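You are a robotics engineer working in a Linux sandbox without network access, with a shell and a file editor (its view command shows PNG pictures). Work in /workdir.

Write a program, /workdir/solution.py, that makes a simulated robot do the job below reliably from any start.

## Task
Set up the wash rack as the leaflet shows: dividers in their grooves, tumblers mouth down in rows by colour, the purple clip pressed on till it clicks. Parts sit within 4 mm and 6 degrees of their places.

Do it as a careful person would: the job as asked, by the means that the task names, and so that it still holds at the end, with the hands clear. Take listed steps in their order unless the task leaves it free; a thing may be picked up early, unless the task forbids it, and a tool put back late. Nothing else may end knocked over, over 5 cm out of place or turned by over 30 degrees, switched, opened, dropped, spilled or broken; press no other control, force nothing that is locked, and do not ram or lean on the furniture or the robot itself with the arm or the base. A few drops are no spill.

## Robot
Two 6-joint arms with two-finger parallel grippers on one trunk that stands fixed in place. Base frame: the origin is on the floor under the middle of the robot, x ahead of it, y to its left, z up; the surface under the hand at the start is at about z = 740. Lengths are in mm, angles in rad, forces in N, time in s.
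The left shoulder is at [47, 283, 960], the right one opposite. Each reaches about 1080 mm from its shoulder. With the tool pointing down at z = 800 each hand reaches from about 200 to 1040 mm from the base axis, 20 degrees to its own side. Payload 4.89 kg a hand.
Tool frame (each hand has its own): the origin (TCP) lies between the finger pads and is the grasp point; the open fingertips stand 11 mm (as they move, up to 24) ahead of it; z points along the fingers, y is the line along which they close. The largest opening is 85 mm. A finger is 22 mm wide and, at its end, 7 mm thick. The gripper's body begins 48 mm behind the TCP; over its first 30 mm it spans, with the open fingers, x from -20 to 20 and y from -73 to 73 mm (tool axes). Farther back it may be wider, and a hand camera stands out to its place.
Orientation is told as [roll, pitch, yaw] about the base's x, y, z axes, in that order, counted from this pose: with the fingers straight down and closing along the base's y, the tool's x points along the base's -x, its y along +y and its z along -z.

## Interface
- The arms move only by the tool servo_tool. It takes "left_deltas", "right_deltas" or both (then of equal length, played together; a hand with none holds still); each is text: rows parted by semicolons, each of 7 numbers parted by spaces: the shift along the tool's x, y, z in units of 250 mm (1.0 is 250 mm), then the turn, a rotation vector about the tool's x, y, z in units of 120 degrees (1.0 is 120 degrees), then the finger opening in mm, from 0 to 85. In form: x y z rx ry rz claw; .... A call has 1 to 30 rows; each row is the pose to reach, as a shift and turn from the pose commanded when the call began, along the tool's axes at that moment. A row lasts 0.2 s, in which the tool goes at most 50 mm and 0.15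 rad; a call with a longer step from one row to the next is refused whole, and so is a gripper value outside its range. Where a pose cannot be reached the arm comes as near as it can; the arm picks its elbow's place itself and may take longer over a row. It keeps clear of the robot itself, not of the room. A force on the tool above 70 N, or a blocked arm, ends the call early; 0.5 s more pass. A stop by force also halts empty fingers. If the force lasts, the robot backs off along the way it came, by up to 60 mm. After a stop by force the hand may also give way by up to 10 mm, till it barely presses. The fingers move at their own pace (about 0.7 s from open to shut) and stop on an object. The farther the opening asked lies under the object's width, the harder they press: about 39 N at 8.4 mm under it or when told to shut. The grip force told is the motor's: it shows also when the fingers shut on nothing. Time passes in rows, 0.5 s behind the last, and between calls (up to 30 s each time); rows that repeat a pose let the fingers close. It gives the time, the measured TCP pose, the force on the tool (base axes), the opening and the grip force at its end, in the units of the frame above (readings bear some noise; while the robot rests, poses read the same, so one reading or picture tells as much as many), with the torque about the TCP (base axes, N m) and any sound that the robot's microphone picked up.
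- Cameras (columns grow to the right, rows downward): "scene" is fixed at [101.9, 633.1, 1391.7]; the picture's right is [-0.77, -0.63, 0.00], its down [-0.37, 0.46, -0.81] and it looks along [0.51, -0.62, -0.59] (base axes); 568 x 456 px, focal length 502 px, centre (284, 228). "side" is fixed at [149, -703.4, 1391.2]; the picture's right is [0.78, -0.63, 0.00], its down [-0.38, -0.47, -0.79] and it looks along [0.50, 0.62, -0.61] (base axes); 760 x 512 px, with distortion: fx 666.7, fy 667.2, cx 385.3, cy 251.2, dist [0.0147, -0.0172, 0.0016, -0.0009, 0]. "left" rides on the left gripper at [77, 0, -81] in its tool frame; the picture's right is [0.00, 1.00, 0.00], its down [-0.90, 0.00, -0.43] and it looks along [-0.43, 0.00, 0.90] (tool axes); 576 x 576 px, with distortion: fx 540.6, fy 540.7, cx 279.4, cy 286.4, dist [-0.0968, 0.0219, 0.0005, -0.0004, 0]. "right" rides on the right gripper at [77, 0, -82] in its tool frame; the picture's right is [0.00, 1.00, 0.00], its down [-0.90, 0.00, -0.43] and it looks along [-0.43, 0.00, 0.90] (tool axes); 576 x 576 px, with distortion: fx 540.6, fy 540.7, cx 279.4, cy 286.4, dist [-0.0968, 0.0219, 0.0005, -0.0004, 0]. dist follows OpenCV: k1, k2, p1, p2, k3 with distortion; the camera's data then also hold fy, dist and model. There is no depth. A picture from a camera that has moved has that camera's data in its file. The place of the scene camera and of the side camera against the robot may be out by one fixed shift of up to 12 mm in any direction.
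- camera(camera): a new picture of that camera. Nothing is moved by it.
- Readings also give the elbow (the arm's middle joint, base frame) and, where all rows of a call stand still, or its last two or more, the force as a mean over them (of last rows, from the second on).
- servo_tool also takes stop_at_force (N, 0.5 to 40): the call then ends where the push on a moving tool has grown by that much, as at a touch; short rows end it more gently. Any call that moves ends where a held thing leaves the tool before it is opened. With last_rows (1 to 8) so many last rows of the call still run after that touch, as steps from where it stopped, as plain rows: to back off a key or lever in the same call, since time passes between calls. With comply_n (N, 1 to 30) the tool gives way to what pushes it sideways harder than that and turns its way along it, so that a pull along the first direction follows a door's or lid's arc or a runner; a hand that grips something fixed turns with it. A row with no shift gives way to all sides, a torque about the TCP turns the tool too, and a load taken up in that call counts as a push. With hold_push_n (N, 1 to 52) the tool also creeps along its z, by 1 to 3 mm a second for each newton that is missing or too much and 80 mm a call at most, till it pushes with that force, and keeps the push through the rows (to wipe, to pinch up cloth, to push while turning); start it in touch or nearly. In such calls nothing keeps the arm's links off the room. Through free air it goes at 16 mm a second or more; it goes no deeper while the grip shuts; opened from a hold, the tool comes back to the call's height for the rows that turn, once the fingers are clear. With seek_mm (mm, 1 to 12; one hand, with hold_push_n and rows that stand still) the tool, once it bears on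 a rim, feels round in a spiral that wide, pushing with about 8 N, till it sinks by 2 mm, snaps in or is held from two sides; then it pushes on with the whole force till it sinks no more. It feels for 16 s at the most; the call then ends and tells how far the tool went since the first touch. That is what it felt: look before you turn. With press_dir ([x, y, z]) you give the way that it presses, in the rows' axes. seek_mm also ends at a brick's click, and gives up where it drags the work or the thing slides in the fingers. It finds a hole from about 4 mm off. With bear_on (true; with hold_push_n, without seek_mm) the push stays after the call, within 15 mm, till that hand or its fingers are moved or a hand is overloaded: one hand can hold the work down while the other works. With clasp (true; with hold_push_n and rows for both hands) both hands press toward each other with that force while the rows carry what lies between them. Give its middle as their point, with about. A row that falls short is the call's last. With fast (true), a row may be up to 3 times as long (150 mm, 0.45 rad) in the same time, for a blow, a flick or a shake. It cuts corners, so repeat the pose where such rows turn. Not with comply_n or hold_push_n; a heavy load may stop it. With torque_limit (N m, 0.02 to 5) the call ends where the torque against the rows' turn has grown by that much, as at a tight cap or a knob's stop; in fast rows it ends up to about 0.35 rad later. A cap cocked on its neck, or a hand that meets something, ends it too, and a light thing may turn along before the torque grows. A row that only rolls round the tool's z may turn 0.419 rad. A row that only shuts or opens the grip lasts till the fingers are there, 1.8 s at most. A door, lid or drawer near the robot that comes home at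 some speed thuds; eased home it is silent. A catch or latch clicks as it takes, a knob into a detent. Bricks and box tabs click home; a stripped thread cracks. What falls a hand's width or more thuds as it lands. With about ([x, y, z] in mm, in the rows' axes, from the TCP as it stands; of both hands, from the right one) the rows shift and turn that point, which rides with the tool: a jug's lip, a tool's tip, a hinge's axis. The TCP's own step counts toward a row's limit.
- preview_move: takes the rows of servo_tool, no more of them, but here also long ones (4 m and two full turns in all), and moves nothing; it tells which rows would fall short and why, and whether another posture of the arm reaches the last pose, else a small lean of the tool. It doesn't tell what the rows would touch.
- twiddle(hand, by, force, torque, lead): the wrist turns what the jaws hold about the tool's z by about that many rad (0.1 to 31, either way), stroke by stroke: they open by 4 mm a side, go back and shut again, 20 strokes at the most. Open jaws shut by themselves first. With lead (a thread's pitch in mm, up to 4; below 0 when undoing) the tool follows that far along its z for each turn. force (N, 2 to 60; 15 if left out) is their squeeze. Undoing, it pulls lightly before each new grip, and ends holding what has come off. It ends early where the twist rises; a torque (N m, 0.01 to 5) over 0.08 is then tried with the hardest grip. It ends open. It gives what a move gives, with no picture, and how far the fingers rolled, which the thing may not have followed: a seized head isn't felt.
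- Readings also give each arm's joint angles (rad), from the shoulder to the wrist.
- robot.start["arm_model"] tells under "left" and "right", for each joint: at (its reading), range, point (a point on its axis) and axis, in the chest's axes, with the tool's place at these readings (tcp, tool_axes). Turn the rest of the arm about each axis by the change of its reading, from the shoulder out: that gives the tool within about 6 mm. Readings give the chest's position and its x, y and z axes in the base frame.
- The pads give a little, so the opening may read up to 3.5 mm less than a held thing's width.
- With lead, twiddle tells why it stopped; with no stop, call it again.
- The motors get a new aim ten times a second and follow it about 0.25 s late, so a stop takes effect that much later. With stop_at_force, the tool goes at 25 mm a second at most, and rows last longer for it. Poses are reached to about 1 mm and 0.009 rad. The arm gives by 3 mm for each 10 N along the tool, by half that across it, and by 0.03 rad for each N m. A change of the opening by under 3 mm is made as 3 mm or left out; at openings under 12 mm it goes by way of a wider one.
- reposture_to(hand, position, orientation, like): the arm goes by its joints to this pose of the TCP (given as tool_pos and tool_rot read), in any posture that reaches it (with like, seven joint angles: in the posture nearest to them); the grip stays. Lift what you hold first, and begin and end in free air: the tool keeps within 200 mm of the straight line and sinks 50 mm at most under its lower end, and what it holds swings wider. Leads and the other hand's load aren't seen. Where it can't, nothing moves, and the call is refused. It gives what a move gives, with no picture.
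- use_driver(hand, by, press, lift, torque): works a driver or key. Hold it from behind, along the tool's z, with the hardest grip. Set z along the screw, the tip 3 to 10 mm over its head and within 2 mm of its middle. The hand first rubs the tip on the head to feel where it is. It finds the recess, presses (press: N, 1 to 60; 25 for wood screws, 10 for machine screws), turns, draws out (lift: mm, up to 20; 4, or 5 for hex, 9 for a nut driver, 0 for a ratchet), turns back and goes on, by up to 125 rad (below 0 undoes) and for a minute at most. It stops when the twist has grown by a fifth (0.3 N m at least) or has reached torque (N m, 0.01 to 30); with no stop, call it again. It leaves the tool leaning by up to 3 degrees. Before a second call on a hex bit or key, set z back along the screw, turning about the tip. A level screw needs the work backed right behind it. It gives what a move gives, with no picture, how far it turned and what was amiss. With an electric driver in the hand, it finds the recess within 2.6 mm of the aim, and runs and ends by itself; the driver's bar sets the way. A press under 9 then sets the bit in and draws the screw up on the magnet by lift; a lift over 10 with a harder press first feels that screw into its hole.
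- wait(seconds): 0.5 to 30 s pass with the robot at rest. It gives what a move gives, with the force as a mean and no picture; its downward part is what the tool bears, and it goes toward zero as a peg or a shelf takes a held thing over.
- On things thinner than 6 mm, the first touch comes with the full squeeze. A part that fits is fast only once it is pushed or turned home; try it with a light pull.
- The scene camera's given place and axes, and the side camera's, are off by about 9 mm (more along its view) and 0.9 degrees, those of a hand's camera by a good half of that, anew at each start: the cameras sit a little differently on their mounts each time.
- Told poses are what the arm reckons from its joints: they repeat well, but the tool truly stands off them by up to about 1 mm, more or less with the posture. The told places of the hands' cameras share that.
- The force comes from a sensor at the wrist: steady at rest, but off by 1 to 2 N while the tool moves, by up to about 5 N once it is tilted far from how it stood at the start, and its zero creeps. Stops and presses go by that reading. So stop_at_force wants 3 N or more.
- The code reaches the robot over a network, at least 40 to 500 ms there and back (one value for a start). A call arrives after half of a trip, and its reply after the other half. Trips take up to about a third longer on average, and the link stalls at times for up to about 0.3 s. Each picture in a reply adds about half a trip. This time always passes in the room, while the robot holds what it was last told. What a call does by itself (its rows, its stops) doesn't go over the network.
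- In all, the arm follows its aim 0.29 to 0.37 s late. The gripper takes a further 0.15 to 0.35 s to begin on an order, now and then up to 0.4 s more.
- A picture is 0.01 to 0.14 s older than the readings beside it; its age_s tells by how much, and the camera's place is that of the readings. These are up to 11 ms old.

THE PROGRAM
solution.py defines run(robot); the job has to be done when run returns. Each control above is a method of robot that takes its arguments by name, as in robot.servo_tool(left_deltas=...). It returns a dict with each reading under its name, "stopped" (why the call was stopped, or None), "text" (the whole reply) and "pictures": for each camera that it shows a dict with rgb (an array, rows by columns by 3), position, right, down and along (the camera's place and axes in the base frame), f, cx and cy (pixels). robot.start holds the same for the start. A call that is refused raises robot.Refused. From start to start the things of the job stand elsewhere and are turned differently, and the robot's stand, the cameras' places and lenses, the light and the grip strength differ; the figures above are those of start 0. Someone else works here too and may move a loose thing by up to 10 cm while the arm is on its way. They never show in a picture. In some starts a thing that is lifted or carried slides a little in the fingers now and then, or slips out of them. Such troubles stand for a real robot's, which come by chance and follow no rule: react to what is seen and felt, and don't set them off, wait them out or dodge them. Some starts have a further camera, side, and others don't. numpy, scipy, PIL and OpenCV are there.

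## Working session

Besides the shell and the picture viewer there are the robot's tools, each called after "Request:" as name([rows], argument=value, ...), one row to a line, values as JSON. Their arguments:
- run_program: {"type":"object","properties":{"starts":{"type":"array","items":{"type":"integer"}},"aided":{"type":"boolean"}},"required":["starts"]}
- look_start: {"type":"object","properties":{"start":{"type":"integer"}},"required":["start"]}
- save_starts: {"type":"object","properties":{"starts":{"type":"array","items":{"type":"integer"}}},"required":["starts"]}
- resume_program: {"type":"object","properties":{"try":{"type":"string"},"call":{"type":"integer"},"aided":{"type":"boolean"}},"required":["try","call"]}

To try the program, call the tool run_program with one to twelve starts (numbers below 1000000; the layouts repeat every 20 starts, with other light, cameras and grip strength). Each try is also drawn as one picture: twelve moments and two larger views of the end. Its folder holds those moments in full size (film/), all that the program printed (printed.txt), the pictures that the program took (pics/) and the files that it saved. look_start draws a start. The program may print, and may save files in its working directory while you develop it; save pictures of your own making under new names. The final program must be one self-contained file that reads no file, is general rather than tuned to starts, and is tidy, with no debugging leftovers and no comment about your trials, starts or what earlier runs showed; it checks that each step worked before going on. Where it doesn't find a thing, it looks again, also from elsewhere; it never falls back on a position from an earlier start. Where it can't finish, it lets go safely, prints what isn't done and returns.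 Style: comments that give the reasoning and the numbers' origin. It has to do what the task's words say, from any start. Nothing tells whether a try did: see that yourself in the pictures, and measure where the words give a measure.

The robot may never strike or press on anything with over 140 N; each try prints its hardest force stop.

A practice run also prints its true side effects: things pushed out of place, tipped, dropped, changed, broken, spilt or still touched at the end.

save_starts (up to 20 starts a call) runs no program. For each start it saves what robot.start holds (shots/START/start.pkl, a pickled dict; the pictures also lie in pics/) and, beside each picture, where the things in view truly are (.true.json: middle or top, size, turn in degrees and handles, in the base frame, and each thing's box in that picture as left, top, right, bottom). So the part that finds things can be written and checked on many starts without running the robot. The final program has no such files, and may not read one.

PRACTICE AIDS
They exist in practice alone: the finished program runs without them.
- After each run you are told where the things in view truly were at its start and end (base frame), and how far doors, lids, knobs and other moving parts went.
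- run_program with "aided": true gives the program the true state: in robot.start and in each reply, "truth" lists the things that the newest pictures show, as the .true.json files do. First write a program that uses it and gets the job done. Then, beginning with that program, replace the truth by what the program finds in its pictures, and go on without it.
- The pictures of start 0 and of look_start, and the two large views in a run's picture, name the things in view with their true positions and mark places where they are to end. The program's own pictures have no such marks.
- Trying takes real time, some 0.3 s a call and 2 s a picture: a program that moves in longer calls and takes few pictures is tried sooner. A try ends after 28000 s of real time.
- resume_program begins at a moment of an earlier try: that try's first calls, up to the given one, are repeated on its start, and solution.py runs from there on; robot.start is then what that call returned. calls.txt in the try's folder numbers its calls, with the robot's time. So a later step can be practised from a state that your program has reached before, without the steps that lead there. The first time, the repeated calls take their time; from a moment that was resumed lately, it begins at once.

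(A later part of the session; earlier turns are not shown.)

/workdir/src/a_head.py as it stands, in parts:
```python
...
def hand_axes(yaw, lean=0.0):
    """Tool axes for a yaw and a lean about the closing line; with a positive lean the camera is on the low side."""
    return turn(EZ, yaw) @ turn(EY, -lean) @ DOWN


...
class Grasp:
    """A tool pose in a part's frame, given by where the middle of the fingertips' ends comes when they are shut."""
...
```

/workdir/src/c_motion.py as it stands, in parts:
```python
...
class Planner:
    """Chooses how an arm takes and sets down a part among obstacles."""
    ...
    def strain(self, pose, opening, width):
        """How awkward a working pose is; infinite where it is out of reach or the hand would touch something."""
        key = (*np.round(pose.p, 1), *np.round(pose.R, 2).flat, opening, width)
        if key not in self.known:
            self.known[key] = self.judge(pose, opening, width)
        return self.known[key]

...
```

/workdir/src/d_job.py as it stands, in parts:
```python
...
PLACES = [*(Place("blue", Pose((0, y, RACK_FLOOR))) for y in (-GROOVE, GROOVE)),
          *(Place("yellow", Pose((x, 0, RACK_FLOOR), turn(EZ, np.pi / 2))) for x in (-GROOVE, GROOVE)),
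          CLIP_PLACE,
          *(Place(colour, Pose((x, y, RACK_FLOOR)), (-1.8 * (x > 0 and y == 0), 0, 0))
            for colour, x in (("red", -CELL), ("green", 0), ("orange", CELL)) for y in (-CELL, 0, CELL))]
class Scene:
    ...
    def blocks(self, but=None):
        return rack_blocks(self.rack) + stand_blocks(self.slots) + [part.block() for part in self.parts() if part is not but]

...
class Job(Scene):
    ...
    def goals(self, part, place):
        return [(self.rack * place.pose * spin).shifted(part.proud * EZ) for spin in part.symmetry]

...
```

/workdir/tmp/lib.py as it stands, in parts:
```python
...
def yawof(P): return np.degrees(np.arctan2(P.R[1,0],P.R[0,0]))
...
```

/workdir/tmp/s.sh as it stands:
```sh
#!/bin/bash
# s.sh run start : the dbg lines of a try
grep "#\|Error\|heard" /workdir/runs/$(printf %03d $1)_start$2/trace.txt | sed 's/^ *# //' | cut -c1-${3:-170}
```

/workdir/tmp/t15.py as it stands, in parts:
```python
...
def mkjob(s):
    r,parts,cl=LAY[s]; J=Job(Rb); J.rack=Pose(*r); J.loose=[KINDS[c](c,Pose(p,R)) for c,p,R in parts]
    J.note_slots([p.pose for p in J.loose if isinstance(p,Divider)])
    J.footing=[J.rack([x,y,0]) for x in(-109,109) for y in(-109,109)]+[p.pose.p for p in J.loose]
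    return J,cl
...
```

View /workdir/tmp/a.png

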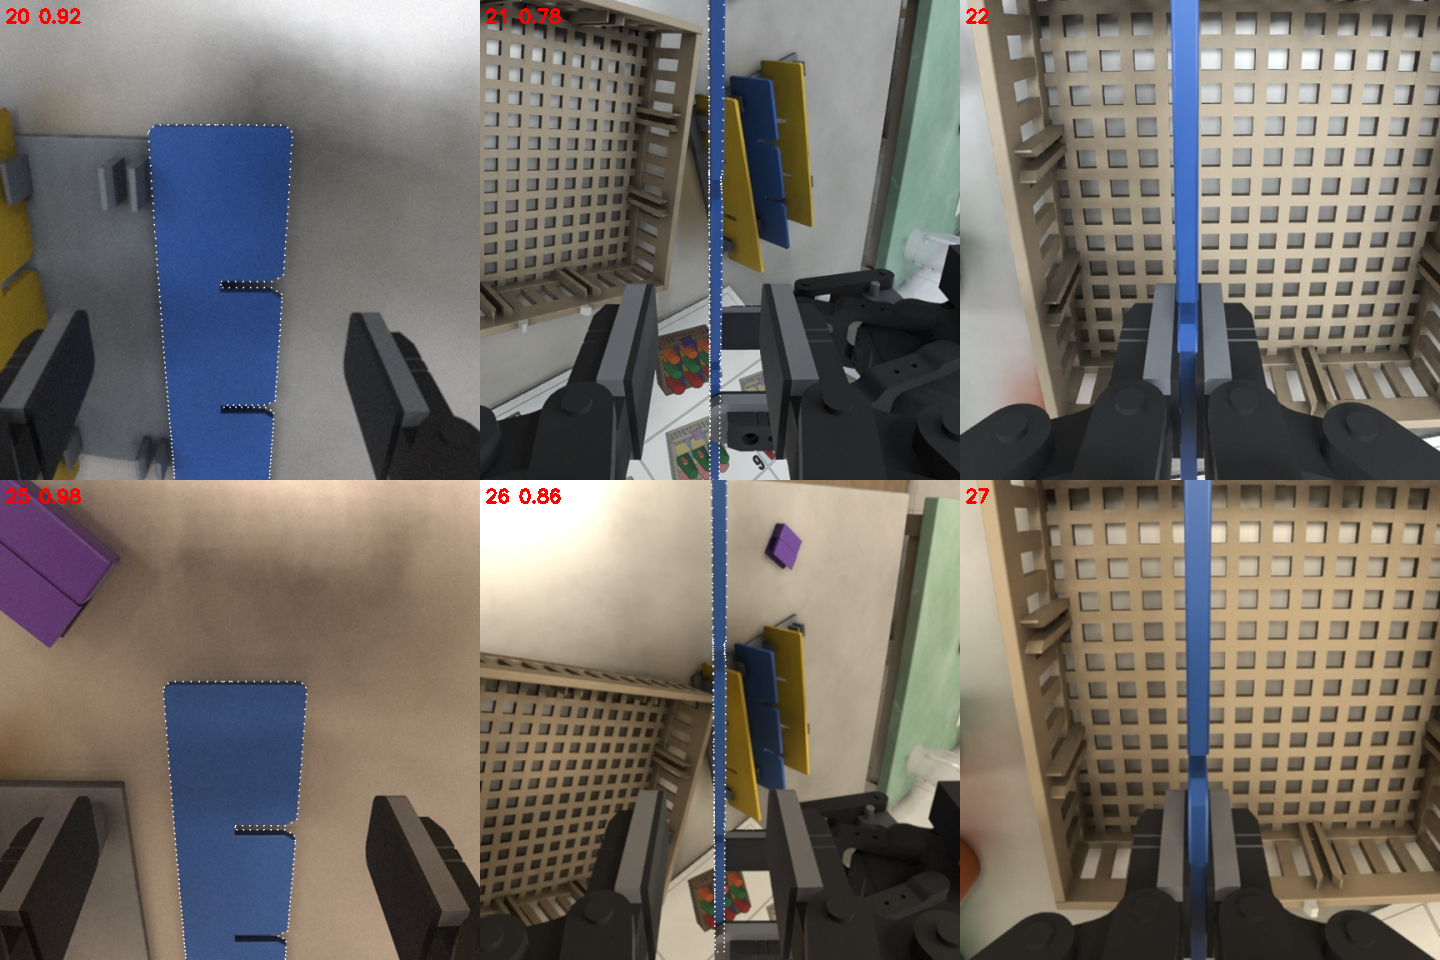

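```bash
cd /workdir && for s in 5 6 15 3; do echo == $s; tmp/s.sh 21 $s 150| grep -v "earlier\|^rack\|^stock\|^hunt\|^cal\|^nubs\|heard" | head -$([ $s = 6 ] && echo 22 || echo 44); done; grep -m1 -B6 "reached round" runs/021_start5/trace.txt | cut -c1-170
```

```text
== 5
plan blue 0.28 left [ 0.  0. -1.] [ 0.  0. -1.] [ 0.    0.   46.16] 28
aim [ 0.7  -0.01 -0.13] 0.92
INJECT blue E
TROUBLE the blue divider was dropped for practice E
locate (array([711.05, 513.79, 745.4 ]), array([-0.  , -0.99, -0.13]), array([ 0.89, -0.46, -0.  ])) 0.8050420168067227
hand over left 12.272835767011365 [18.  20.3 26. ] 70.0 4.213579883852557 [-55.     0.    46.16]
aim [-0.47 -0.48 -0.68] 0.91
aim [1.11 1.74 0.01] 0.5
seat (0, 0, 0) [-0.2   0.33 52.04]
seat (2.5, 0, 0) [ 2.44  0.02 -1.36]
placed blue [ 1.21  0.86 -1.09] 0.89
plan blue 0.43 left [ 0.  0. -1.] [ 0.  0. -1.] [ 0.    0.   46.16] 28
aim [ 0.86  0.27 -0.2 ] 0.84
INJECT blue R
TROUBLE the blue divider was dropped for practice R
locate (array([651.26, 287.5 , 745.5 ]), array([-0.  ,  0.99, -0.12]), array([ 0.94, -0.34, -0.  ])) 0.8114285714285714
push [-0.94  0.34  0.  ] 150.0 left 0.6000203371511557 [764.3  247.22 764.36] False
locate (array([515.05, 333.7 , 742.21]), array([-0.01,  1.  ,  0.01]), array([ 0.94, -0.33, -0.01])) 0.8542834267413931
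hand over left 4.183942239582324 [-56.   18.8  26. ] 70.0 2.5878502811792266 [15.    0.   46.16]
aim [ 0.35 -0.26 -0.63] 0.95
TROUBLE the blue divider could not be reached round
locate (array([514.86, 333.79, 742.1 ]), array([-0.  ,  1.  ,  0.01]), array([ 0.94, -0.33, -0.  ])) 0.8358686949559647
hand over left 4.184004006949407 [-56.   18.8  26. ] 70.0 2.5878502811792266 [15.    0.   46.16]
aim [ 0.47 -0.23 -0.57] 0.95
TROUBLE the blue divider could not be reached round
locate (array([514.95, 333.75, 742.03]), array([-0.  ,  1.  ,  0.01]), array([ 0.94, -0.33, -0.  ])) 0.8606885508406725
hand over left 4.183979697653722 [-56.   18.8  26. ] 70.0 2.5878502811792266 [15.    0.   46.16]
aim [ 0.56 -0.33 -0.45] 0.96
TROUBLE the blue divider could not be reached round
locate (array([514.88, 333.75, 742.41]), array([-0.01,  1.  ,  0.01]), array([ 0.94, -0.33, -0.01])) 0.8606885508406725
hand over left 4.183969274974018 [-56.   18.8  26. ] 70.0 2.5878502811792266 [15.    0.   46.16]
aim [ 0.51 -0.46 -0.71] 0.96
TROUBLE the blue divider could not be reached round
locate (array([514.94, 333.66, 742.13]), array([-0.01,  1.  ,  0.01]), array([ 0.94, -0.33, -0.01])) 0.8494795836669335
hand over left 4.183921593657911 [-56.   18.8  26. ] 70.0 2.5878502811792266 [15.    0.   46.16]
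aim [ 0.42 -0.19 -0.61] 0.96
TROUBLE the blue divider could not be reached round
== 6
plan blue 0.31 left [ 0.  0. -1.] [ 0.  0. -1.] [ 0.    0.   46.16] 28
aim [ 0.82 -0.32 -0.37] 0.81
INJECT blue F
TROUBLE the blue divider was dropped for practice F
locate (array([888.61, 463.  , 741.43]), array([ 0.  ,  1.  , -0.04]), array([-1.  ,  0.02,  0.  ])) 0.9085201793721973
push [-0.89  0.46  0.  ] 35.0 left 3.247323014423427 [888.61 463.   769.63] True
locate (array([852.29, 481.63, 741.03]), array([-0.  , -1.  , -0.02]), array([ 1.  , -0.02, -0.  ])) 0.9088729016786571
push [0.91 0.41 0.  ] 35.00000000000001 left 1.6874693871891613 [755.3  439.74 765.87] False
locate (array([858.06, 484.97, 740.93]), array([-0.  , -1.  , -0.01]), array([ 1.  , -0.02, -0.  ])) 0.92
push [0.91 0.41 0.  ] 35.0 left 1.4512233804100445 [759.76 440.24 763.48] False
locate (array([857.9 , 484.88, 740.9 ]), array([ 0.  ,  1.  , -0.01]), array([-1.  ,  0.02,  0.  ])) 0.9272581934452439
push [0.91 0.41 0.  ] 35.0 left 1.4576346765482038 [759.6  440.16 763.48] False
locate (array([858.06, 484.91, 741.09]), array([-0.  , -1.  , -0.01]), array([ 1.  , -0.02, -0.  ])) 0.9184652278177458
push [0.91 0.41 0.  ] 35.0 left 1.4998461839008503 [759.75 440.19 763.48] False
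locate (array([859.62, 490.15, 740.96]), array([ 0.  ,  1.  , -0.02]), array([-1.  ,  0.08,  0.  ])) 0.928
push [-1.    0.08  0.  ] 35.0 left -1.1985540042207767 [973.28 480.22 765.69] False
locate (array([826.93, 492.65, 740.93]), array([-0.  , -1.  , -0.01]), array([ 1.  , -0.08, -0.  ])) 0.923138510808647
push [0.93 0.36 0.  ] 35.00000000000001 left -1.3817409881942302 [724.29 453.06 763.48] False
locate (array([828.42, 496.45, 740.53]), array([-0.  , -1.  , -0.02]), array([ 0.99, -0.12, -0.  ])) 0.9216
push [0.95 0.32 0.  ] 35.0 left -1.3930819398125291 [724.18 461.32 763.48] False
locate (array([829.68, 499.56, 740.81]), array([-0.  , -1.  , -0.02]), array([ 0.99, -0.16, -0.  ])) 0.9270833333333334
push [0.96 0.29 0.  ] 35.00000000000001 left -1.3970650685178914 [724.29 468.06 763.48] False
== 15
plan blue 0.2 left [ 0.  0. -1.] [ 0.  0. -1.] [ 0.    0.   46.16] 28
aim [ 0.29  0.67 -0.12] 0.97
INJECT blue E
TROUBLE the blue divider was dropped for practice E
locate (array([695.81, 274.41, 744.16]), array([ 0.  ,  0.99, -0.14]), array([-0.98, -0.18,  0.  ])) 0.8041152263374486
hand over left 11.74438630404017 [18.  20.3 26. ] 70.0 4.042250090332289 [-55.     0.    46.16]
aim [ 0.17 -0.16 -0.72] 0.92
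aim [0.68 2.47 0.64] 0.8
seat (0, 0, 0) [ 0.26  0.32 53.31]
seat (2.5, 0, 0) [-3.04 -0.49 21.91]
seat (-2.5, 0, 0) [ 1.53  0.63 22.51]
seat (5, 0, 0) [-5.56 -0.29 21.91]
seat (-5, 0, 0) [ 5.16 -0.33 62.21]
TROUBLE the blue divider does not go in
locate (array([715.04, 242.42, 770.69]), array([-0., -0.,  1.]), array([ 0.98,  0.18, -0.  ])) 0.8826291079812206
plan blue 0.21 left [ 0.  0. -1.] [ 0.  0. -1.] [ 0.    0.   46.16] 28
aim [-0.18  0.19 -0.33] 0.9
seat (0, 0, 0) [ 0.61 -0.13 -0.79]
placed blue [ 0.78 -0.23  0.31] 0.98
plan blue 0.38 left [ 0.  0. -1.] [ 0.  0. -1.] [ 0.    0.   46.16] 28
aim [ 0.45 -0.17 -0.15] 0.93
INJECT blue L
TROUBLE the blue divider was dropped for practice L
locate (array([737.75, 115.68, 761.6 ]), array([-0. ,  0.8,  0.6]), array([ 0.98,  0.18, -0.  ])) 0.7452830188679245
push [-0.98 -0.18  0.  ] 150.0 left 1.473367332989163 [853.87 136.66 790.8 ] False
locate (array([590.6 ,  89.13, 759.57]), array([0.04, 0.79, 0.61]), array([0.98, 0.17, 0.04])) 0.8841732979664014
hand over left 9.213676256301035 [18.   10.16 29.43] 59.54804791454299 4.029799090656359 [-55.     0.    46.16]
aim [ 0.07 -0.19 -0.25] 0.97
aim [1.01 1.68 0.75] 0.76
seat (0, 0, 0) [ 0.22 -0.29 -1.43]
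placed blue [ 0.83 -0.37 -0.07] 0.96
plan yellow 0.31 left [ 0.  0. -1.] [ 0.  0. -1.] [ 0.    0.   46.16] 28
aim [-1.17  3.74 -0.  ] 0.54
INJECT yellow E
TROUBLE the yellow divider was dropped for practice E
locate (array([728.44,  68.06, 753.68]), array([ 0.01, -0.86, -0.51]), array([-0.99, -0.14,  0.01])) 0.9250669045495094
hand over left 21.2158497074166 [84.89 10.36 21.26] 66.94512315511984 1.9793447487994693 [ 0.    0.   46.16]
aim [-0.1   0.28 -0.25] 0.91
TROUBLE the yellow divider could not be reached round
locate (array([728.43,  67.76, 753.57]), array([-0.  ,  0.86, -0.52]), array([ 0.99,  0.14, -0.  ])) 0.9033989266547406
push [-0.95  0.3   0.  ] 35.0 right -1.2681403220191625 [823.78  37.61 763.96] False
locate (array([723.88,  71.22, 754.16]), array([ 0.  , -0.84, -0.55]), array([-0.98, -0.17,  0.  ])) 0.9171861086375779
hand over left 22.35013825987023 [84.87  9.58 21.22] 57.305388767733255 1.9793447487994693 [ 0.    0.   46.16]
aim [ 0.09  0.6  -0.22] 0.92
== 3
plan blue 0.29 left [ 0.  0. -1.] [ 0.  0. -1.] [ 0.    0.   46.16] 28
aim [ 0.79  0.44 -0.1 ] 0.92
INJECT blue E
TROUBLE the blue divider was dropped for practice E
locate (array([750.35, 420.17, 744.58]), array([-0.  , -0.99, -0.14]), array([ 1.  ,  0.03, -0.  ])) 0.8261603375527427
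hand over left 10.793949584134669 [56.  20.3 26. ] 70.0 2.389592429321967 [-15.     0.    46.16]
aim [ 0.06  0.04 -0.53] 0.9
aim [-0.03 -3.55 -0.11] 0.15
TROUBLE the blue divider is not where it was
locate (array([750.54, 420.2 , 744.74]), array([-0.  , -0.99, -0.15]), array([ 1.  ,  0.03, -0.  ])) 0.866779089376054
hand over left 10.626393474036869 [56.  20.3 26. ] 70.0 2.389592429321967 [-15.     0.    46.16]
aim [-0.08  0.03 -0.65] 0.89
aim [-1.14  5.02 -0.58] 0.65
seat (0, 0, 0) [ 0.61  0.06 51.7 ]
seat (2.5, 0, 0) [ 3.41  0.48 52.9 ]
seat (-2.5, 0, 0) [-2.34 -0.24 -2.  ]
placed blue [-1.01 -0.38  0.13] 0.91
plan blue 0.44 left [ 0.  0. -1.] [ 0.  0. -1.] [ 0.    0.   46.16] 28
aim [ 0.62  0.45 -0.15] 0.91
INJECT blue L
TROUBLE the blue divider slipped out of the hand
locate (array([742.33, 305.73, 771.09]), array([0., 0., 1.]), array([-1.  , -0.02,  0.  ])) 0.9644707623982235
plan blue 1.58 left [ 0.  0. -1.] [ 0.  0. -1.] [ 0.    0.   46.16] 28
aim [ 0.07  0.36 -0.2 ] 0.95
seat (0, 0, 0) [-0.52 -0.16 -0.6 ]
placed blue [-0.17 -0.4  -0.73] 0.85
plan yellow 0.17 left [ 0.  0. -1.] [ 0.  0. -1.] [ 0.    0.   46.16] 28
aim [ 0.39 -0.03 -0.14] 0.97
INJECT yellow R
TROUBLE the yellow divider was dropped for practice R
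locate (array([733.35, 297.84, 759.95]), array([-0.01, -0.86,  0.51]), array([ 0.96, -0.29, -0.01])) 0.8879003558718861
hand over left 15.786573505131253 [94.15  9.93 30.49] 67.02374229076207 2.0522547957458697 [ 0.    0.   46.16]
aim [ 0.35  0.25 -0.63] 0.76
aim [-1.11  0.65  0.52] 0.93
seat (0, 0, 0) [ 0.21  0.29 -0.95]
placed yellow [ 0.9  -0.84 -1.26] 0.91
plan yellow 0.57 left [ 0.  0. -1.] [ 0.  0. -1.] [ 0.    0.   46.16] 28
aim [0.82 0.43 0.  ] 0.94
INJECT yellow R
TROUBLE the yellow divider was dropped for practice R
locate (array([778.29, 108.29, 824.49]), array([ 0.04, -0.01,  1.  ]), array([-0.77,  0.64,  0.04])) 0.9271758436944938
plan yellow 0.21 left [-0.  0. -1.] [ 0.  0. -1.] [ 0.    0.   46.16] 28
aim [-0.19  0.2  -0.19] 0.99
seat (0, 0, 0) [-0.06 -0.2   2.2 ]
124 PIC 34 left
   # aim [ 0.35 -0.26 -0.63] 0.95
125 241.8 servo l [462.8, 352.5, 801.2] [-0.003, -0.005, -0.335] F [-0.4, 0.0, 0.0] gap 70.5 0.1  
126 242.9 servo l [462.8, 352.3, 800.2] [0.003, 0.0, -0.344] F [-0.3, 0.3, -0.6] gap 70.5 0.0  
127 244.3 servo l [462.6, 351.9, 791.6] [0.007, 0.0, -0.344] F [0.3, -0.2, 0.5] gap 70.5 0.0 {'stop_at_force': 5} ["stopped in row 4 (left hand): the force on the tool ch
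128 245.8 servo l [462.2, 351.8, 820.3] [-0.009, 0.002, -0.335] F [-0.1, 0.1, -1.0] gap 70.5 0.1  
   # TROUBLE the blue divider could not be reached round
```

```bash
cd /workdir/tmp && cat > t33.py <<'EOF'
from t15 import *
for s in range(20):
    J,cl=mkjob(s); o=[]
    for place in PLACES[:4]:
        q=[p for p in J.loose if p.colour==place.colour][0]; J.loose.remove(q)
        P=Planner(J.right,J.blocks()); r=[]
        for leans in ((0,-.25,.25),(0,-.25,.25,-.5,.5)):
            G=[Grasp([x,0,52-d],hand_axes(y,l),4,13,abs(x)/25+(30-d)/8+3*abs(l)) for x in (0,-15,15,-55,55,-70,70,-82,82) for d in (30,20) for y in (0,np.pi) for l in leans]
            r.append(min(g.cost+P.strain(goal*g.pose,16,4) for g in G for goal in J.goals(q,place)))
        o.append('%.1f/%.1f'%tuple(r)); J.seated[place]=q
    print(s,J.rack.p.round(),round(yawof(J.rack)),o)
EOF
python t33.py
```

```text
0 [629.  22. 740.] -51 ['0.2/0.2', '0.2/0.2', '0.1/0.1', '0.1/0.1']Traceback (most recent call last):
  File "/workdir/tmp/t33.py", line 5, in <module>
    q=[p for p in J.loose if p.colour==place.colour][0]; J.loose.remove(q)
      ~~~~~~~~~~~~~~~~~~~~~~~~~~~~~~~~~~~~~~~~~~~~~~^^^
IndexError: list index out of range
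```

```bash
cd /workdir/tmp && sed -i "s/q=\[p for p in J.loose if p.colour==place.colour\]\[0\]; J.loose.remove(q)/q=Divider(place.colour)/" t33.py && python t33.py
```

```text
0 [629.  22. 740.] -51 ['0.2/0.2', '0.2/0.2', '0.1/0.1', '0.1/0.1']
1 [709.   9. 740.] -118 ['0.1/0.1', '0.1/0.1', '0.2/0.2', '0.2/0.2']
2 [657. -55. 740.] -12 ['0.0/0.0', '0.1/0.1', '0.2/0.2', '0.2/0.2']
3 [756.  45. 740.] 36 ['0.0/0.0', '0.0/0.0', '0.3/0.3', '0.3/0.3']
4 [745.  52. 740.] -40 ['0.1/0.1', '0.2/0.2', '0.1/0.1', '0.2/0.2']
5 [652.  99. 740.] -49 ['0.2/0.2', '0.2/0.2', '0.1/0.1', '0.1/0.1']
6 [838.  69. 740.] 106 ['inf/inf', '0.2/0.2', '1.1/1.1', '1.7/1.7']
7 [805.  77. 740.] -9 ['0.0/0.0', '1.0/1.0', '0.2/0.2', '1.8/1.8']
8 [714. 102. 740.] 6 ['0.0/0.0', '0.0/0.0', '0.2/0.2', '0.3/0.3']
9 [726. -85. 740.] 5 ['0.0/0.0', '0.0/0.0', '0.3/0.3', '0.3/0.3']
10 [782.  31. 740.] -21 ['0.1/0.1', '0.1/0.1', '0.2/0.2', '0.2/0.2']
11 [724.  65. 740.] 12 ['0.0/0.0', '0.0/0.0', '0.3/0.3', '0.3/0.3']
12 [678. -35. 740.] 157 ['0.1/0.1', '0.1/0.1', '0.2/0.2', '0.2/0.2']
13 [692. -79. 740.] 59 ['0.1/0.1', '0.1/0.1', '0.2/0.2', '0.2/0.2']
14 [674.  97. 740.] 109 ['0.2/0.2', '0.2/0.2', '0.1/0.1', '0.1/0.1']
15 [650. -42. 740.] 166 ['0.1/0.1', '0.1/0.1', '0.2/0.2', '0.2/0.2']
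16 [684. 153. 740.] 5 ['0.0/0.0', '0.0/0.0', '0.2/0.2', '0.3/0.3']
17 [717. -47. 740.] 65 ['0.1/0.1', '0.1/0.1', '0.2/0.2', '0.2/0.2']
18 [661.   9. 740.] 0 ['0.0/0.0', '0.0/0.0', '0.2/0.2', '0.3/0.3']
19 [ 706. -117.  740.] -162 ['0.0/0.0', '0.0/0.0', '0.3/0.3', '0.4/0.4']
```

```bash
cd /workdir && ls && wc -l src/* && cat build.py
```

```text
build.py
pics
runs
shots
solution.py
src
start0
tmp
  296 src/a_head.py
  489 src/b_vision.py
  251 src/c_motion.py
  558 src/d_job.py
 1594 total
import sys,glob,pickle
# build.py [final | resume RUN START CALL | extra.py ...]
src=''.join(open(f).read() for f in sorted(glob.glob('/workdir/src/*.py'))); A=sys.argv[1:]
if A[:1]==['resume']:
    S=pickle.load(open('/workdir/runs/%03d_start%s/states.pkl'%(int(A[1]),A[2]),'rb'))[int(A[3])]; S['n']=int(A[3])
    src+='\nRESUME = '+repr(S)+'\n'; A=A[4:]
if A!=['final']:
    src+='\n\n'+''.join(open(f).read() for f in A)+open('/workdir/tmp/hook.py').read()
open('/workdir/solution.py','w').write(src)
```

```bash
cd /workdir && cat src/a_head.py
```

```text
import collections
import copy
import functools
import itertools

import cv2
import numpy as np
from scipy.spatial.transform import Rotation

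EX, EY, EZ = np.eye(3)

RACK_HALF, RACK_WALL, RACK_HEIGHT, RACK_FLOOR = 109.0, 6.0, 62.0, 5.7
GRID_PITCH, GRID_HOLE = 15.75, 9.7
GROOVE = 35.0
NUB = 24.0
TABLE_GUESS = 740.0

CAMERA_AT = np.array([76.8, 0.0, -81.6])
CAMERA_TILT = np.radians(25.45)
MOUNT_SPREAD = np.array([4, 4, 7, 8, 8, 8.0])

HUES = {"red": (-22, 20, 0.25), "orange": (-64, -24, 0.40), "yellow": (-100, -70, 0.42),
        "green": (-175, -125, 0.15), "blue": (105, 150, 0.20), "purple": (45, 88, 0.25)}
BEIGE = np.float32([0.5, -0.87])


def unit(v):
    return np.asarray(v, float) / np.linalg.norm(v)


def turn(axis, angle):
    return Rotation.from_rotvec(unit(axis) * angle).as_matrix()


class Pose:
    """A rigid frame: origin p and axes R (as columns)."""

    def __init__(self, p=(0, 0, 0), R=np.eye(3)):
        self.p, self.R = np.array(p, float), np.array(R, float)

    def __mul__(self, other):
        return Pose(self(other.p), self.R @ other.R)

    def __call__(self, points):
        return np.asarray(points, float) @ self.R.T + self.p

    def inv(self):
        return Pose(-self.R.T @ self.p, self.R.T)

    def shifted(self, by):
        return Pose(self.p + by, self.R)

    def nudged(self, step):
        """Moved along (mm) and about (mrad) its own axes."""
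        return self * Pose(step[:3], Rotation.from_rotvec(np.asarray(step[3:]) / 1000).as_matrix())

    def gap_to(self, other):
        """Distance (mm) and angle (rad) to another pose."""
        return np.linalg.norm(other.p - self.p), Rotation.from_matrix(self.R.T @ other.R).magnitude()


MOUNT = Pose(CAMERA_AT, turn(EY, -CAMERA_TILT) @ np.array([EY, -EX, EZ]).T)


def box(x0, x1, y0, y1, z0, z1):
    return np.array(list(itertools.product((x0, x1), (y0, y1), (z0, z1))), float)


def lattice(low, high, spacing):
    """Points that fill a box between two corners."""
    ticks = [np.linspace(a, b, 2 + int(abs(b - a) / spacing)) for a, b in zip(low, high)]
    return np.array(list(itertools.product(*ticks)))


def cone(profile):
    angles = np.linspace(0, 2 * np.pi, 48, endpoint=False)
    return np.array([(r * np.cos(a), r * np.sin(a), z) for z, r in profile for a in angles])


TUMBLER_HEIGHT, MOUTH_RADIUS, FOOT_RADIUS = 86.0, 28.75, 21.67
DIVIDER_HALF, DIVIDER_HEIGHT, STAND_FLOOR = 101.5, 52.0, 6.5
CLIP_HALF = 18.0
ON_LEVEL = np.array([10, 10, 0, 0, 0, 100.0])
FREE = np.array([10, 10, 10, 200, 200, 200.0])


DOWN = np.diag([-1.0, 1.0, -1.0])


def hand_axes(yaw, lean=0.0):
    """Tool axes for a yaw and a lean about the closing line; with a positive lean the camera is on the low side."""
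    return turn(EZ, yaw) @ turn(EY, -lean) @ DOWN


def tip_reach(gap):
    """How far the fingertips stand ahead of the TCP: 11 mm open, 24 mm shut, on the arc of the links."""
    return float(np.interp(gap, [0, 20, 40, 55, 70, 85], [24.2, 24.0, 22.3, 19.8, 16.2, 11.0]))


def spins(count):
    return [Pose(R=turn(EZ, 2 * np.pi * k / count)) for k in range(count)]


class Block:
    """An obstacle: a box between two corners of its frame, its sides padded by a radius that may taper upwards."""

    def __init__(self, pose, low, high, radii=(0, 0)):
        self.back, self.radii = pose.inv(), radii
        self.middle, self.half = np.add(low, high) / 2, np.abs(np.subtract(high, low)) / 2

    def distance(self, points):
        local = self.back(points) - self.middle
        beyond = np.abs(local) - self.half
        radius = np.interp(local[:, 2], [-self.half[2], self.half[2]], self.radii)
        aside = np.hypot(*beyond[:, :2].clip(0).T) - radius
        return np.hypot(aside.clip(0), beyond[:, 2].clip(0))

    def hides(self, points, eye):
        """Which points lie more than 3 mm behind the block as seen from the eye."""
        half = self.half + 0.95 * np.mean(self.radii) * np.array([1, 1, 0])
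        eye = self.back(eye) - self.middle
        rays = self.back(points) - self.middle - eye + 1e-9
        a, b = (-half - eye) / rays, (half - eye) / rays
        enters, leaves = np.minimum(a, b).max(1), np.maximum(a, b).min(1)
        return (enters < leaves) & (enters < 1 - 3 / np.linalg.norm(rays, axis=1))


def rack_blocks(rack):
    inner = RACK_HALF - RACK_WALL
    return ([Block(rack * spin, (inner, -RACK_HALF, 0), (RACK_HALF, RACK_HALF, RACK_HEIGHT)) for spin in spins(4)]
            + [Block(rack, (inner, y - 3.5, RACK_HEIGHT), (RACK_HALF, y + 3.5, RACK_HEIGHT + 6)) for y in (-NUB, NUB)]
            + [Block(rack, (-inner, -inner, 0), (inner, inner, RACK_FLOOR))])


def stand_blocks(slots):
    """The dividers' stand, from the poses in which they stood in it: its floor, and the lugs at each slot."""
    blocks = []
    for slot in slots:
        beside = [y for _, y, _ in slot.inv()([other.p for other in slots]) if abs(y) < 60]
        blocks += [Block(slot, (-90, min(beside) - 13, -STAND_FLOOR), (90, max(beside) + 13, 0)),
                   *(Block(slot, (66 * side, -8, 0), (83 * side, 8, 15)) for side in (-1, 1))]
    return blocks


class Grasp:
    """A tool pose in a part's frame, given by where the middle of the fingertips' ends comes when they are shut."""

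    def __init__(self, tips, axes, width, play, cost=0.0):
        self.pose = Pose(tips - tip_reach(width) * axes[:, 2], axes)
        self.width, self.opening, self.cost = width, width + play, cost


def leaning_grasp(lowest, yaw, lean, width, play, cost=0.0):
    """A grasp from above whose pads lie across the part's z axis and reach down to the height lowest."""
    axes = hand_axes(yaw, lean)
    pad = (lowest + 11 * (abs(np.cos(lean)) + abs(np.sin(lean)))) * EZ
    return Grasp(pad + 11 * axes[:, 2], axes, width, play, cost)


class Part:
    """A part, with the pose in which it was last seen."""

    def __init__(self, colour, pose=None):
        self.colour, self.pose, self.standing = colour, pose, False
        self.points = np.vstack(self.solid)
        self.middle = (self.points.min(0) + self.points.max(0)) / 2

    @property
    def centre(self):
        return self.pose(self.middle)

    @property
    def upright(self):
        return self.pose.R[2, 2] > 0.97

    def block(self):
        return Block(self.pose, self.points.min(0), self.points.max(0))

    def turned(self, pose, rotation):
        """The pose turned about the part's middle and its own axes."""
        return pose * Pose(self.middle, rotation) * Pose(-self.middle)

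    def tidy_pose(self, table):
        """Takes the scatter out of a measured pose: within 4 degrees of standing or lying, the part does just that."""
        self.pose = max((self.pose * spin for spin in self.symmetry), key=lambda pose: pose.R[2] @ self.lying[2])
        for up in (EZ, self.lying[2]):
            if self.pose.R[2] @ up > np.cos(0.07):
                self.pose = self.turned(self.pose, Rotation.align_vectors(self.pose.R[2], up)[0].as_matrix())
        self.pose = self.pose.shifted(max(0, table - self.pose(self.points)[:, 2].min()) * EZ)

    def ways(self):
        """Level directions in which to push the part: along its own axes or nearly, so that it does not roll off."""
        axes = self.pose.R.T[[2] if isinstance(self, Tumbler) else [0, 1, 2]]
        return [turn(EZ, skew) @ unit(side * axis * [1, 1, 0]) for skew in (0, -0.45, 0.45)
                for axis in axes if abs(axis[2]) < 0.7 for side in (1, -1)]

    def resting(self, spot, axes):
        """The pose with these axes in which the part's middle is over a spot and its lowest point level with it."""
        lowest = ((self.points - self.middle) @ axes[2]).min()
        return Pose(spot - lowest * EZ, axes) * Pose(-self.middle)


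class Tumbler(Part):
    """Origin in the middle of the mouth, z towards the foot."""
    solid = [cone([(0, MOUTH_RADIUS), (76, 22.65), (TUMBLER_HEIGHT, FOOT_RADIUS)])]
    probe = cone([(2, MOUTH_RADIUS - 1), (TUMBLER_HEIGHT - 2, FOOT_RADIUS - 1)])[::3]
    name, spacing, view_distance, least_area = "tumbler", 2.5, 300, 900
    symmetry, lookalikes = spins(24), [np.eye(3), turn(EX, np.pi)]
    hover, entered, slack, force, proud = 86, 0, 22, 4, 0
    shifts = [(0, 0, 0), (2.5, 0, 0), (-2.5, 0, 0), (0, 2.5, 0), (0, -2.5, 0)]
    lying = turn(EY, -np.pi / 2 - np.arctan(6.1 / 76))

    def block(self):
        return Block(self.pose, (0, 0, 0), (0, 0, TUMBLER_HEIGHT), (MOUTH_RADIUS, FOOT_RADIUS))

    def grasps(self, pose):
        up = pose.R[2]
        if up[2] > 0.97:
            return [leaning_grasp(TUMBLER_HEIGHT - 26, yaw, lean, 47, play, (25 - play) / 10) for play in (25, 12)
                    for lean in np.radians([0, -10, 10, -20, 20, -28, 28, -36]) for yaw in np.radians(np.arange(0, 360, 15))]
        level = np.arctan2(up[1], up[0]) + np.array([0, np.pi])
        return [leaning_grasp(lowest, yaw, lean, width, 20, cost)
                for lean in np.radians(np.arange(-150, 151, 7.5)) for yaw in level
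                for lowest, width, cost in ((TUMBLER_HEIGHT - 26, 47, 0.3), (40, 50, 0), (20, 53, 1))]


class Divider(Part):
    """Origin in the middle of the lower edge, x along it, z up; blue ones are notched above, yellow ones below."""
    probe = np.array([(x, 0, z) for x in np.linspace(-100, 100, 12) for z in (1.5, 26, 50.5)])
    name, spacing, view_distance, least_area = "divider", 1.5, 370, 500
    symmetry, lookalikes = spins(2), [np.eye(3), turn(EX, np.pi)]
    hover, entered, slack, force, proud = 68, 44, 17, 6, 0
    shifts = [(x, 0, 0) for x in (0, 2.5, -2.5, 5, -5)]
    lying = turn(EX, np.pi / 2)

    def __init__(self, colour, pose=None):
        end, inner, outer = DIVIDER_HALF, GROOVE - 2.75, GROOVE + 2.75
        tab = [(outer, 20), (outer, 47.5), (outer + 3, 52), (end - 2, 52), (end, 50), (end, 20)]
        halves = [[(end - 2, 0), (end, 2), (end, 26)], [(inner, 20), (inner, 47.5), (inner - 3, 52)]]
        shapes = [tab, [(-x, z) for x, z in tab], *(half + [(-x, z) for x, z in half] for half in halves)]
        self.solid = [np.array([(x, y, z if colour == "blue" else DIVIDER_HEIGHT - z) for x, z in shape for y in (-2, 2)])
                      for shape in shapes]
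        super().__init__(colour, pose)

    def grasps(self, pose):
        """By the faces over the upper edge, best in the middle and deep."""
        return [Grasp([x, 0, DIVIDER_HEIGHT - depth], hand_axes(yaw, lean), 4, play,
                      abs(x) / 25 + (30 - depth) / 8 + (24 - play) / 8 + 3 * abs(lean))
                for x in (0, -15, 15, -55, 55, -70, 70, -82, 82) for depth in (30, 20, 13) for play in (24, 13)
                for yaw in (0, np.pi) for lean in (0, -0.25, 0.25)]

    def edge_grasps(self, pose):
        """Across the long edges of one that lies; best near an end, so that the middle is left to the other hand.

        Where it lies at a slant, the hand may stand more upright than it, as far as the pads' friction holds.
        """
        slant, grasps = np.arctan2(pose.R[2, 2], pose.R[2, 1]), []
        for roll in {0, *(share * slant for share in (0.5, 0.8, 1) if 0.1 < share * abs(slant) < 0.55)}:
            rolled = turn(EX, roll) @ self.lying.T
            width = DIVIDER_HEIGHT * np.cos(roll) + 4 * abs(np.sin(roll))
            for x, depth, play, yaw, lean in itertools.product((-18, 18, -56, 56, -72, 72, -88, 88), (10, 5, 1.5, 0), (18, 9),
                                                               (0, np.pi), (0, -0.15, 0.15, -0.3, 0.3)):
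                down = depth + DIVIDER_HEIGHT / 2 * abs(np.sin(roll)) - 11 * abs(np.sin(lean))
                cost = abs(abs(x) - 56) / 30 + 6 / (1 + depth) + (18 - play) / 8 + 10 * abs(lean) + 6 * abs(roll)
                grasps.append(Grasp(self.middle + x * EX - down * rolled[:, 2], rolled @ hand_axes(yaw, lean), width, play, cost))
        return grasps


class Clip(Part):
    """Origin in the middle, y along the slot, z towards the back."""
    solid = [np.vstack([box(-6.7, 6.7, -18.8, 18.8, 1, 17), box(-5.6, 5.6, -19.9, 19.9, 1, 17),
                        box(-5.6, 5.6, -18.8, 18.8, 1, CLIP_HALF)]),
             *(np.vstack([box(3.25, 6.8, -20, 20, -15.2, 1), box(6, 6.8, -20, 20, -CLIP_HALF, 1)]) * [side, 1, 1]
               for side in (-1, 1))]
    probe = np.array(list(itertools.product((-5.5, 5.5), (-18.5, 0, 18.5), (-17, 0, 17))))
    name, spacing, view_distance, least_area = "clip", 1.0, 200, 250
    symmetry = spins(2)
    hover, entered, slack, force, proud = 27, 15, 2.5, 8, 5
    shifts = [(0, 0, 0), (1.2, 0, 0), (-1.2, 0, 0), (0, 2, 0), (0, -2, 0), (2.5, 0, 0), (-2.5, 0, 0)]
    lookalikes = [turn(EX, k * np.pi / 2) for k in range(4)]
    lying = turn(EY, -np.pi / 2)

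    def grasps(self, pose):
        up = pose.R[2]
        leans, yaws = np.radians(np.arange(-157.5, 158, 7.5)), (0, np.pi)
        if abs(up[0]) > 0.8:
            grasps = []
            for axes in (hand_axes(yaw, lean) for lean in leans for yaw in yaws):
                edge = axes[:, 0] * np.sign(axes[:, 0] @ up + 1e-6)
                corner = -5 * up + (6 - 8 * edge[2] - 8 * axes[2, 2] * (axes[2, 2] > 0)) * EZ
                grasps.append(Grasp(corner + 11 * edge, axes, 39.5, 20))
            return grasps
        return ([leaning_grasp(-6, yaw + np.pi / 2, lean, 13, 22) for lean in leans for yaw in yaws]
                + [leaning_grasp(2, yaw, lean, 39.5, 20, 2) for lean in leans for yaw in yaws])
```

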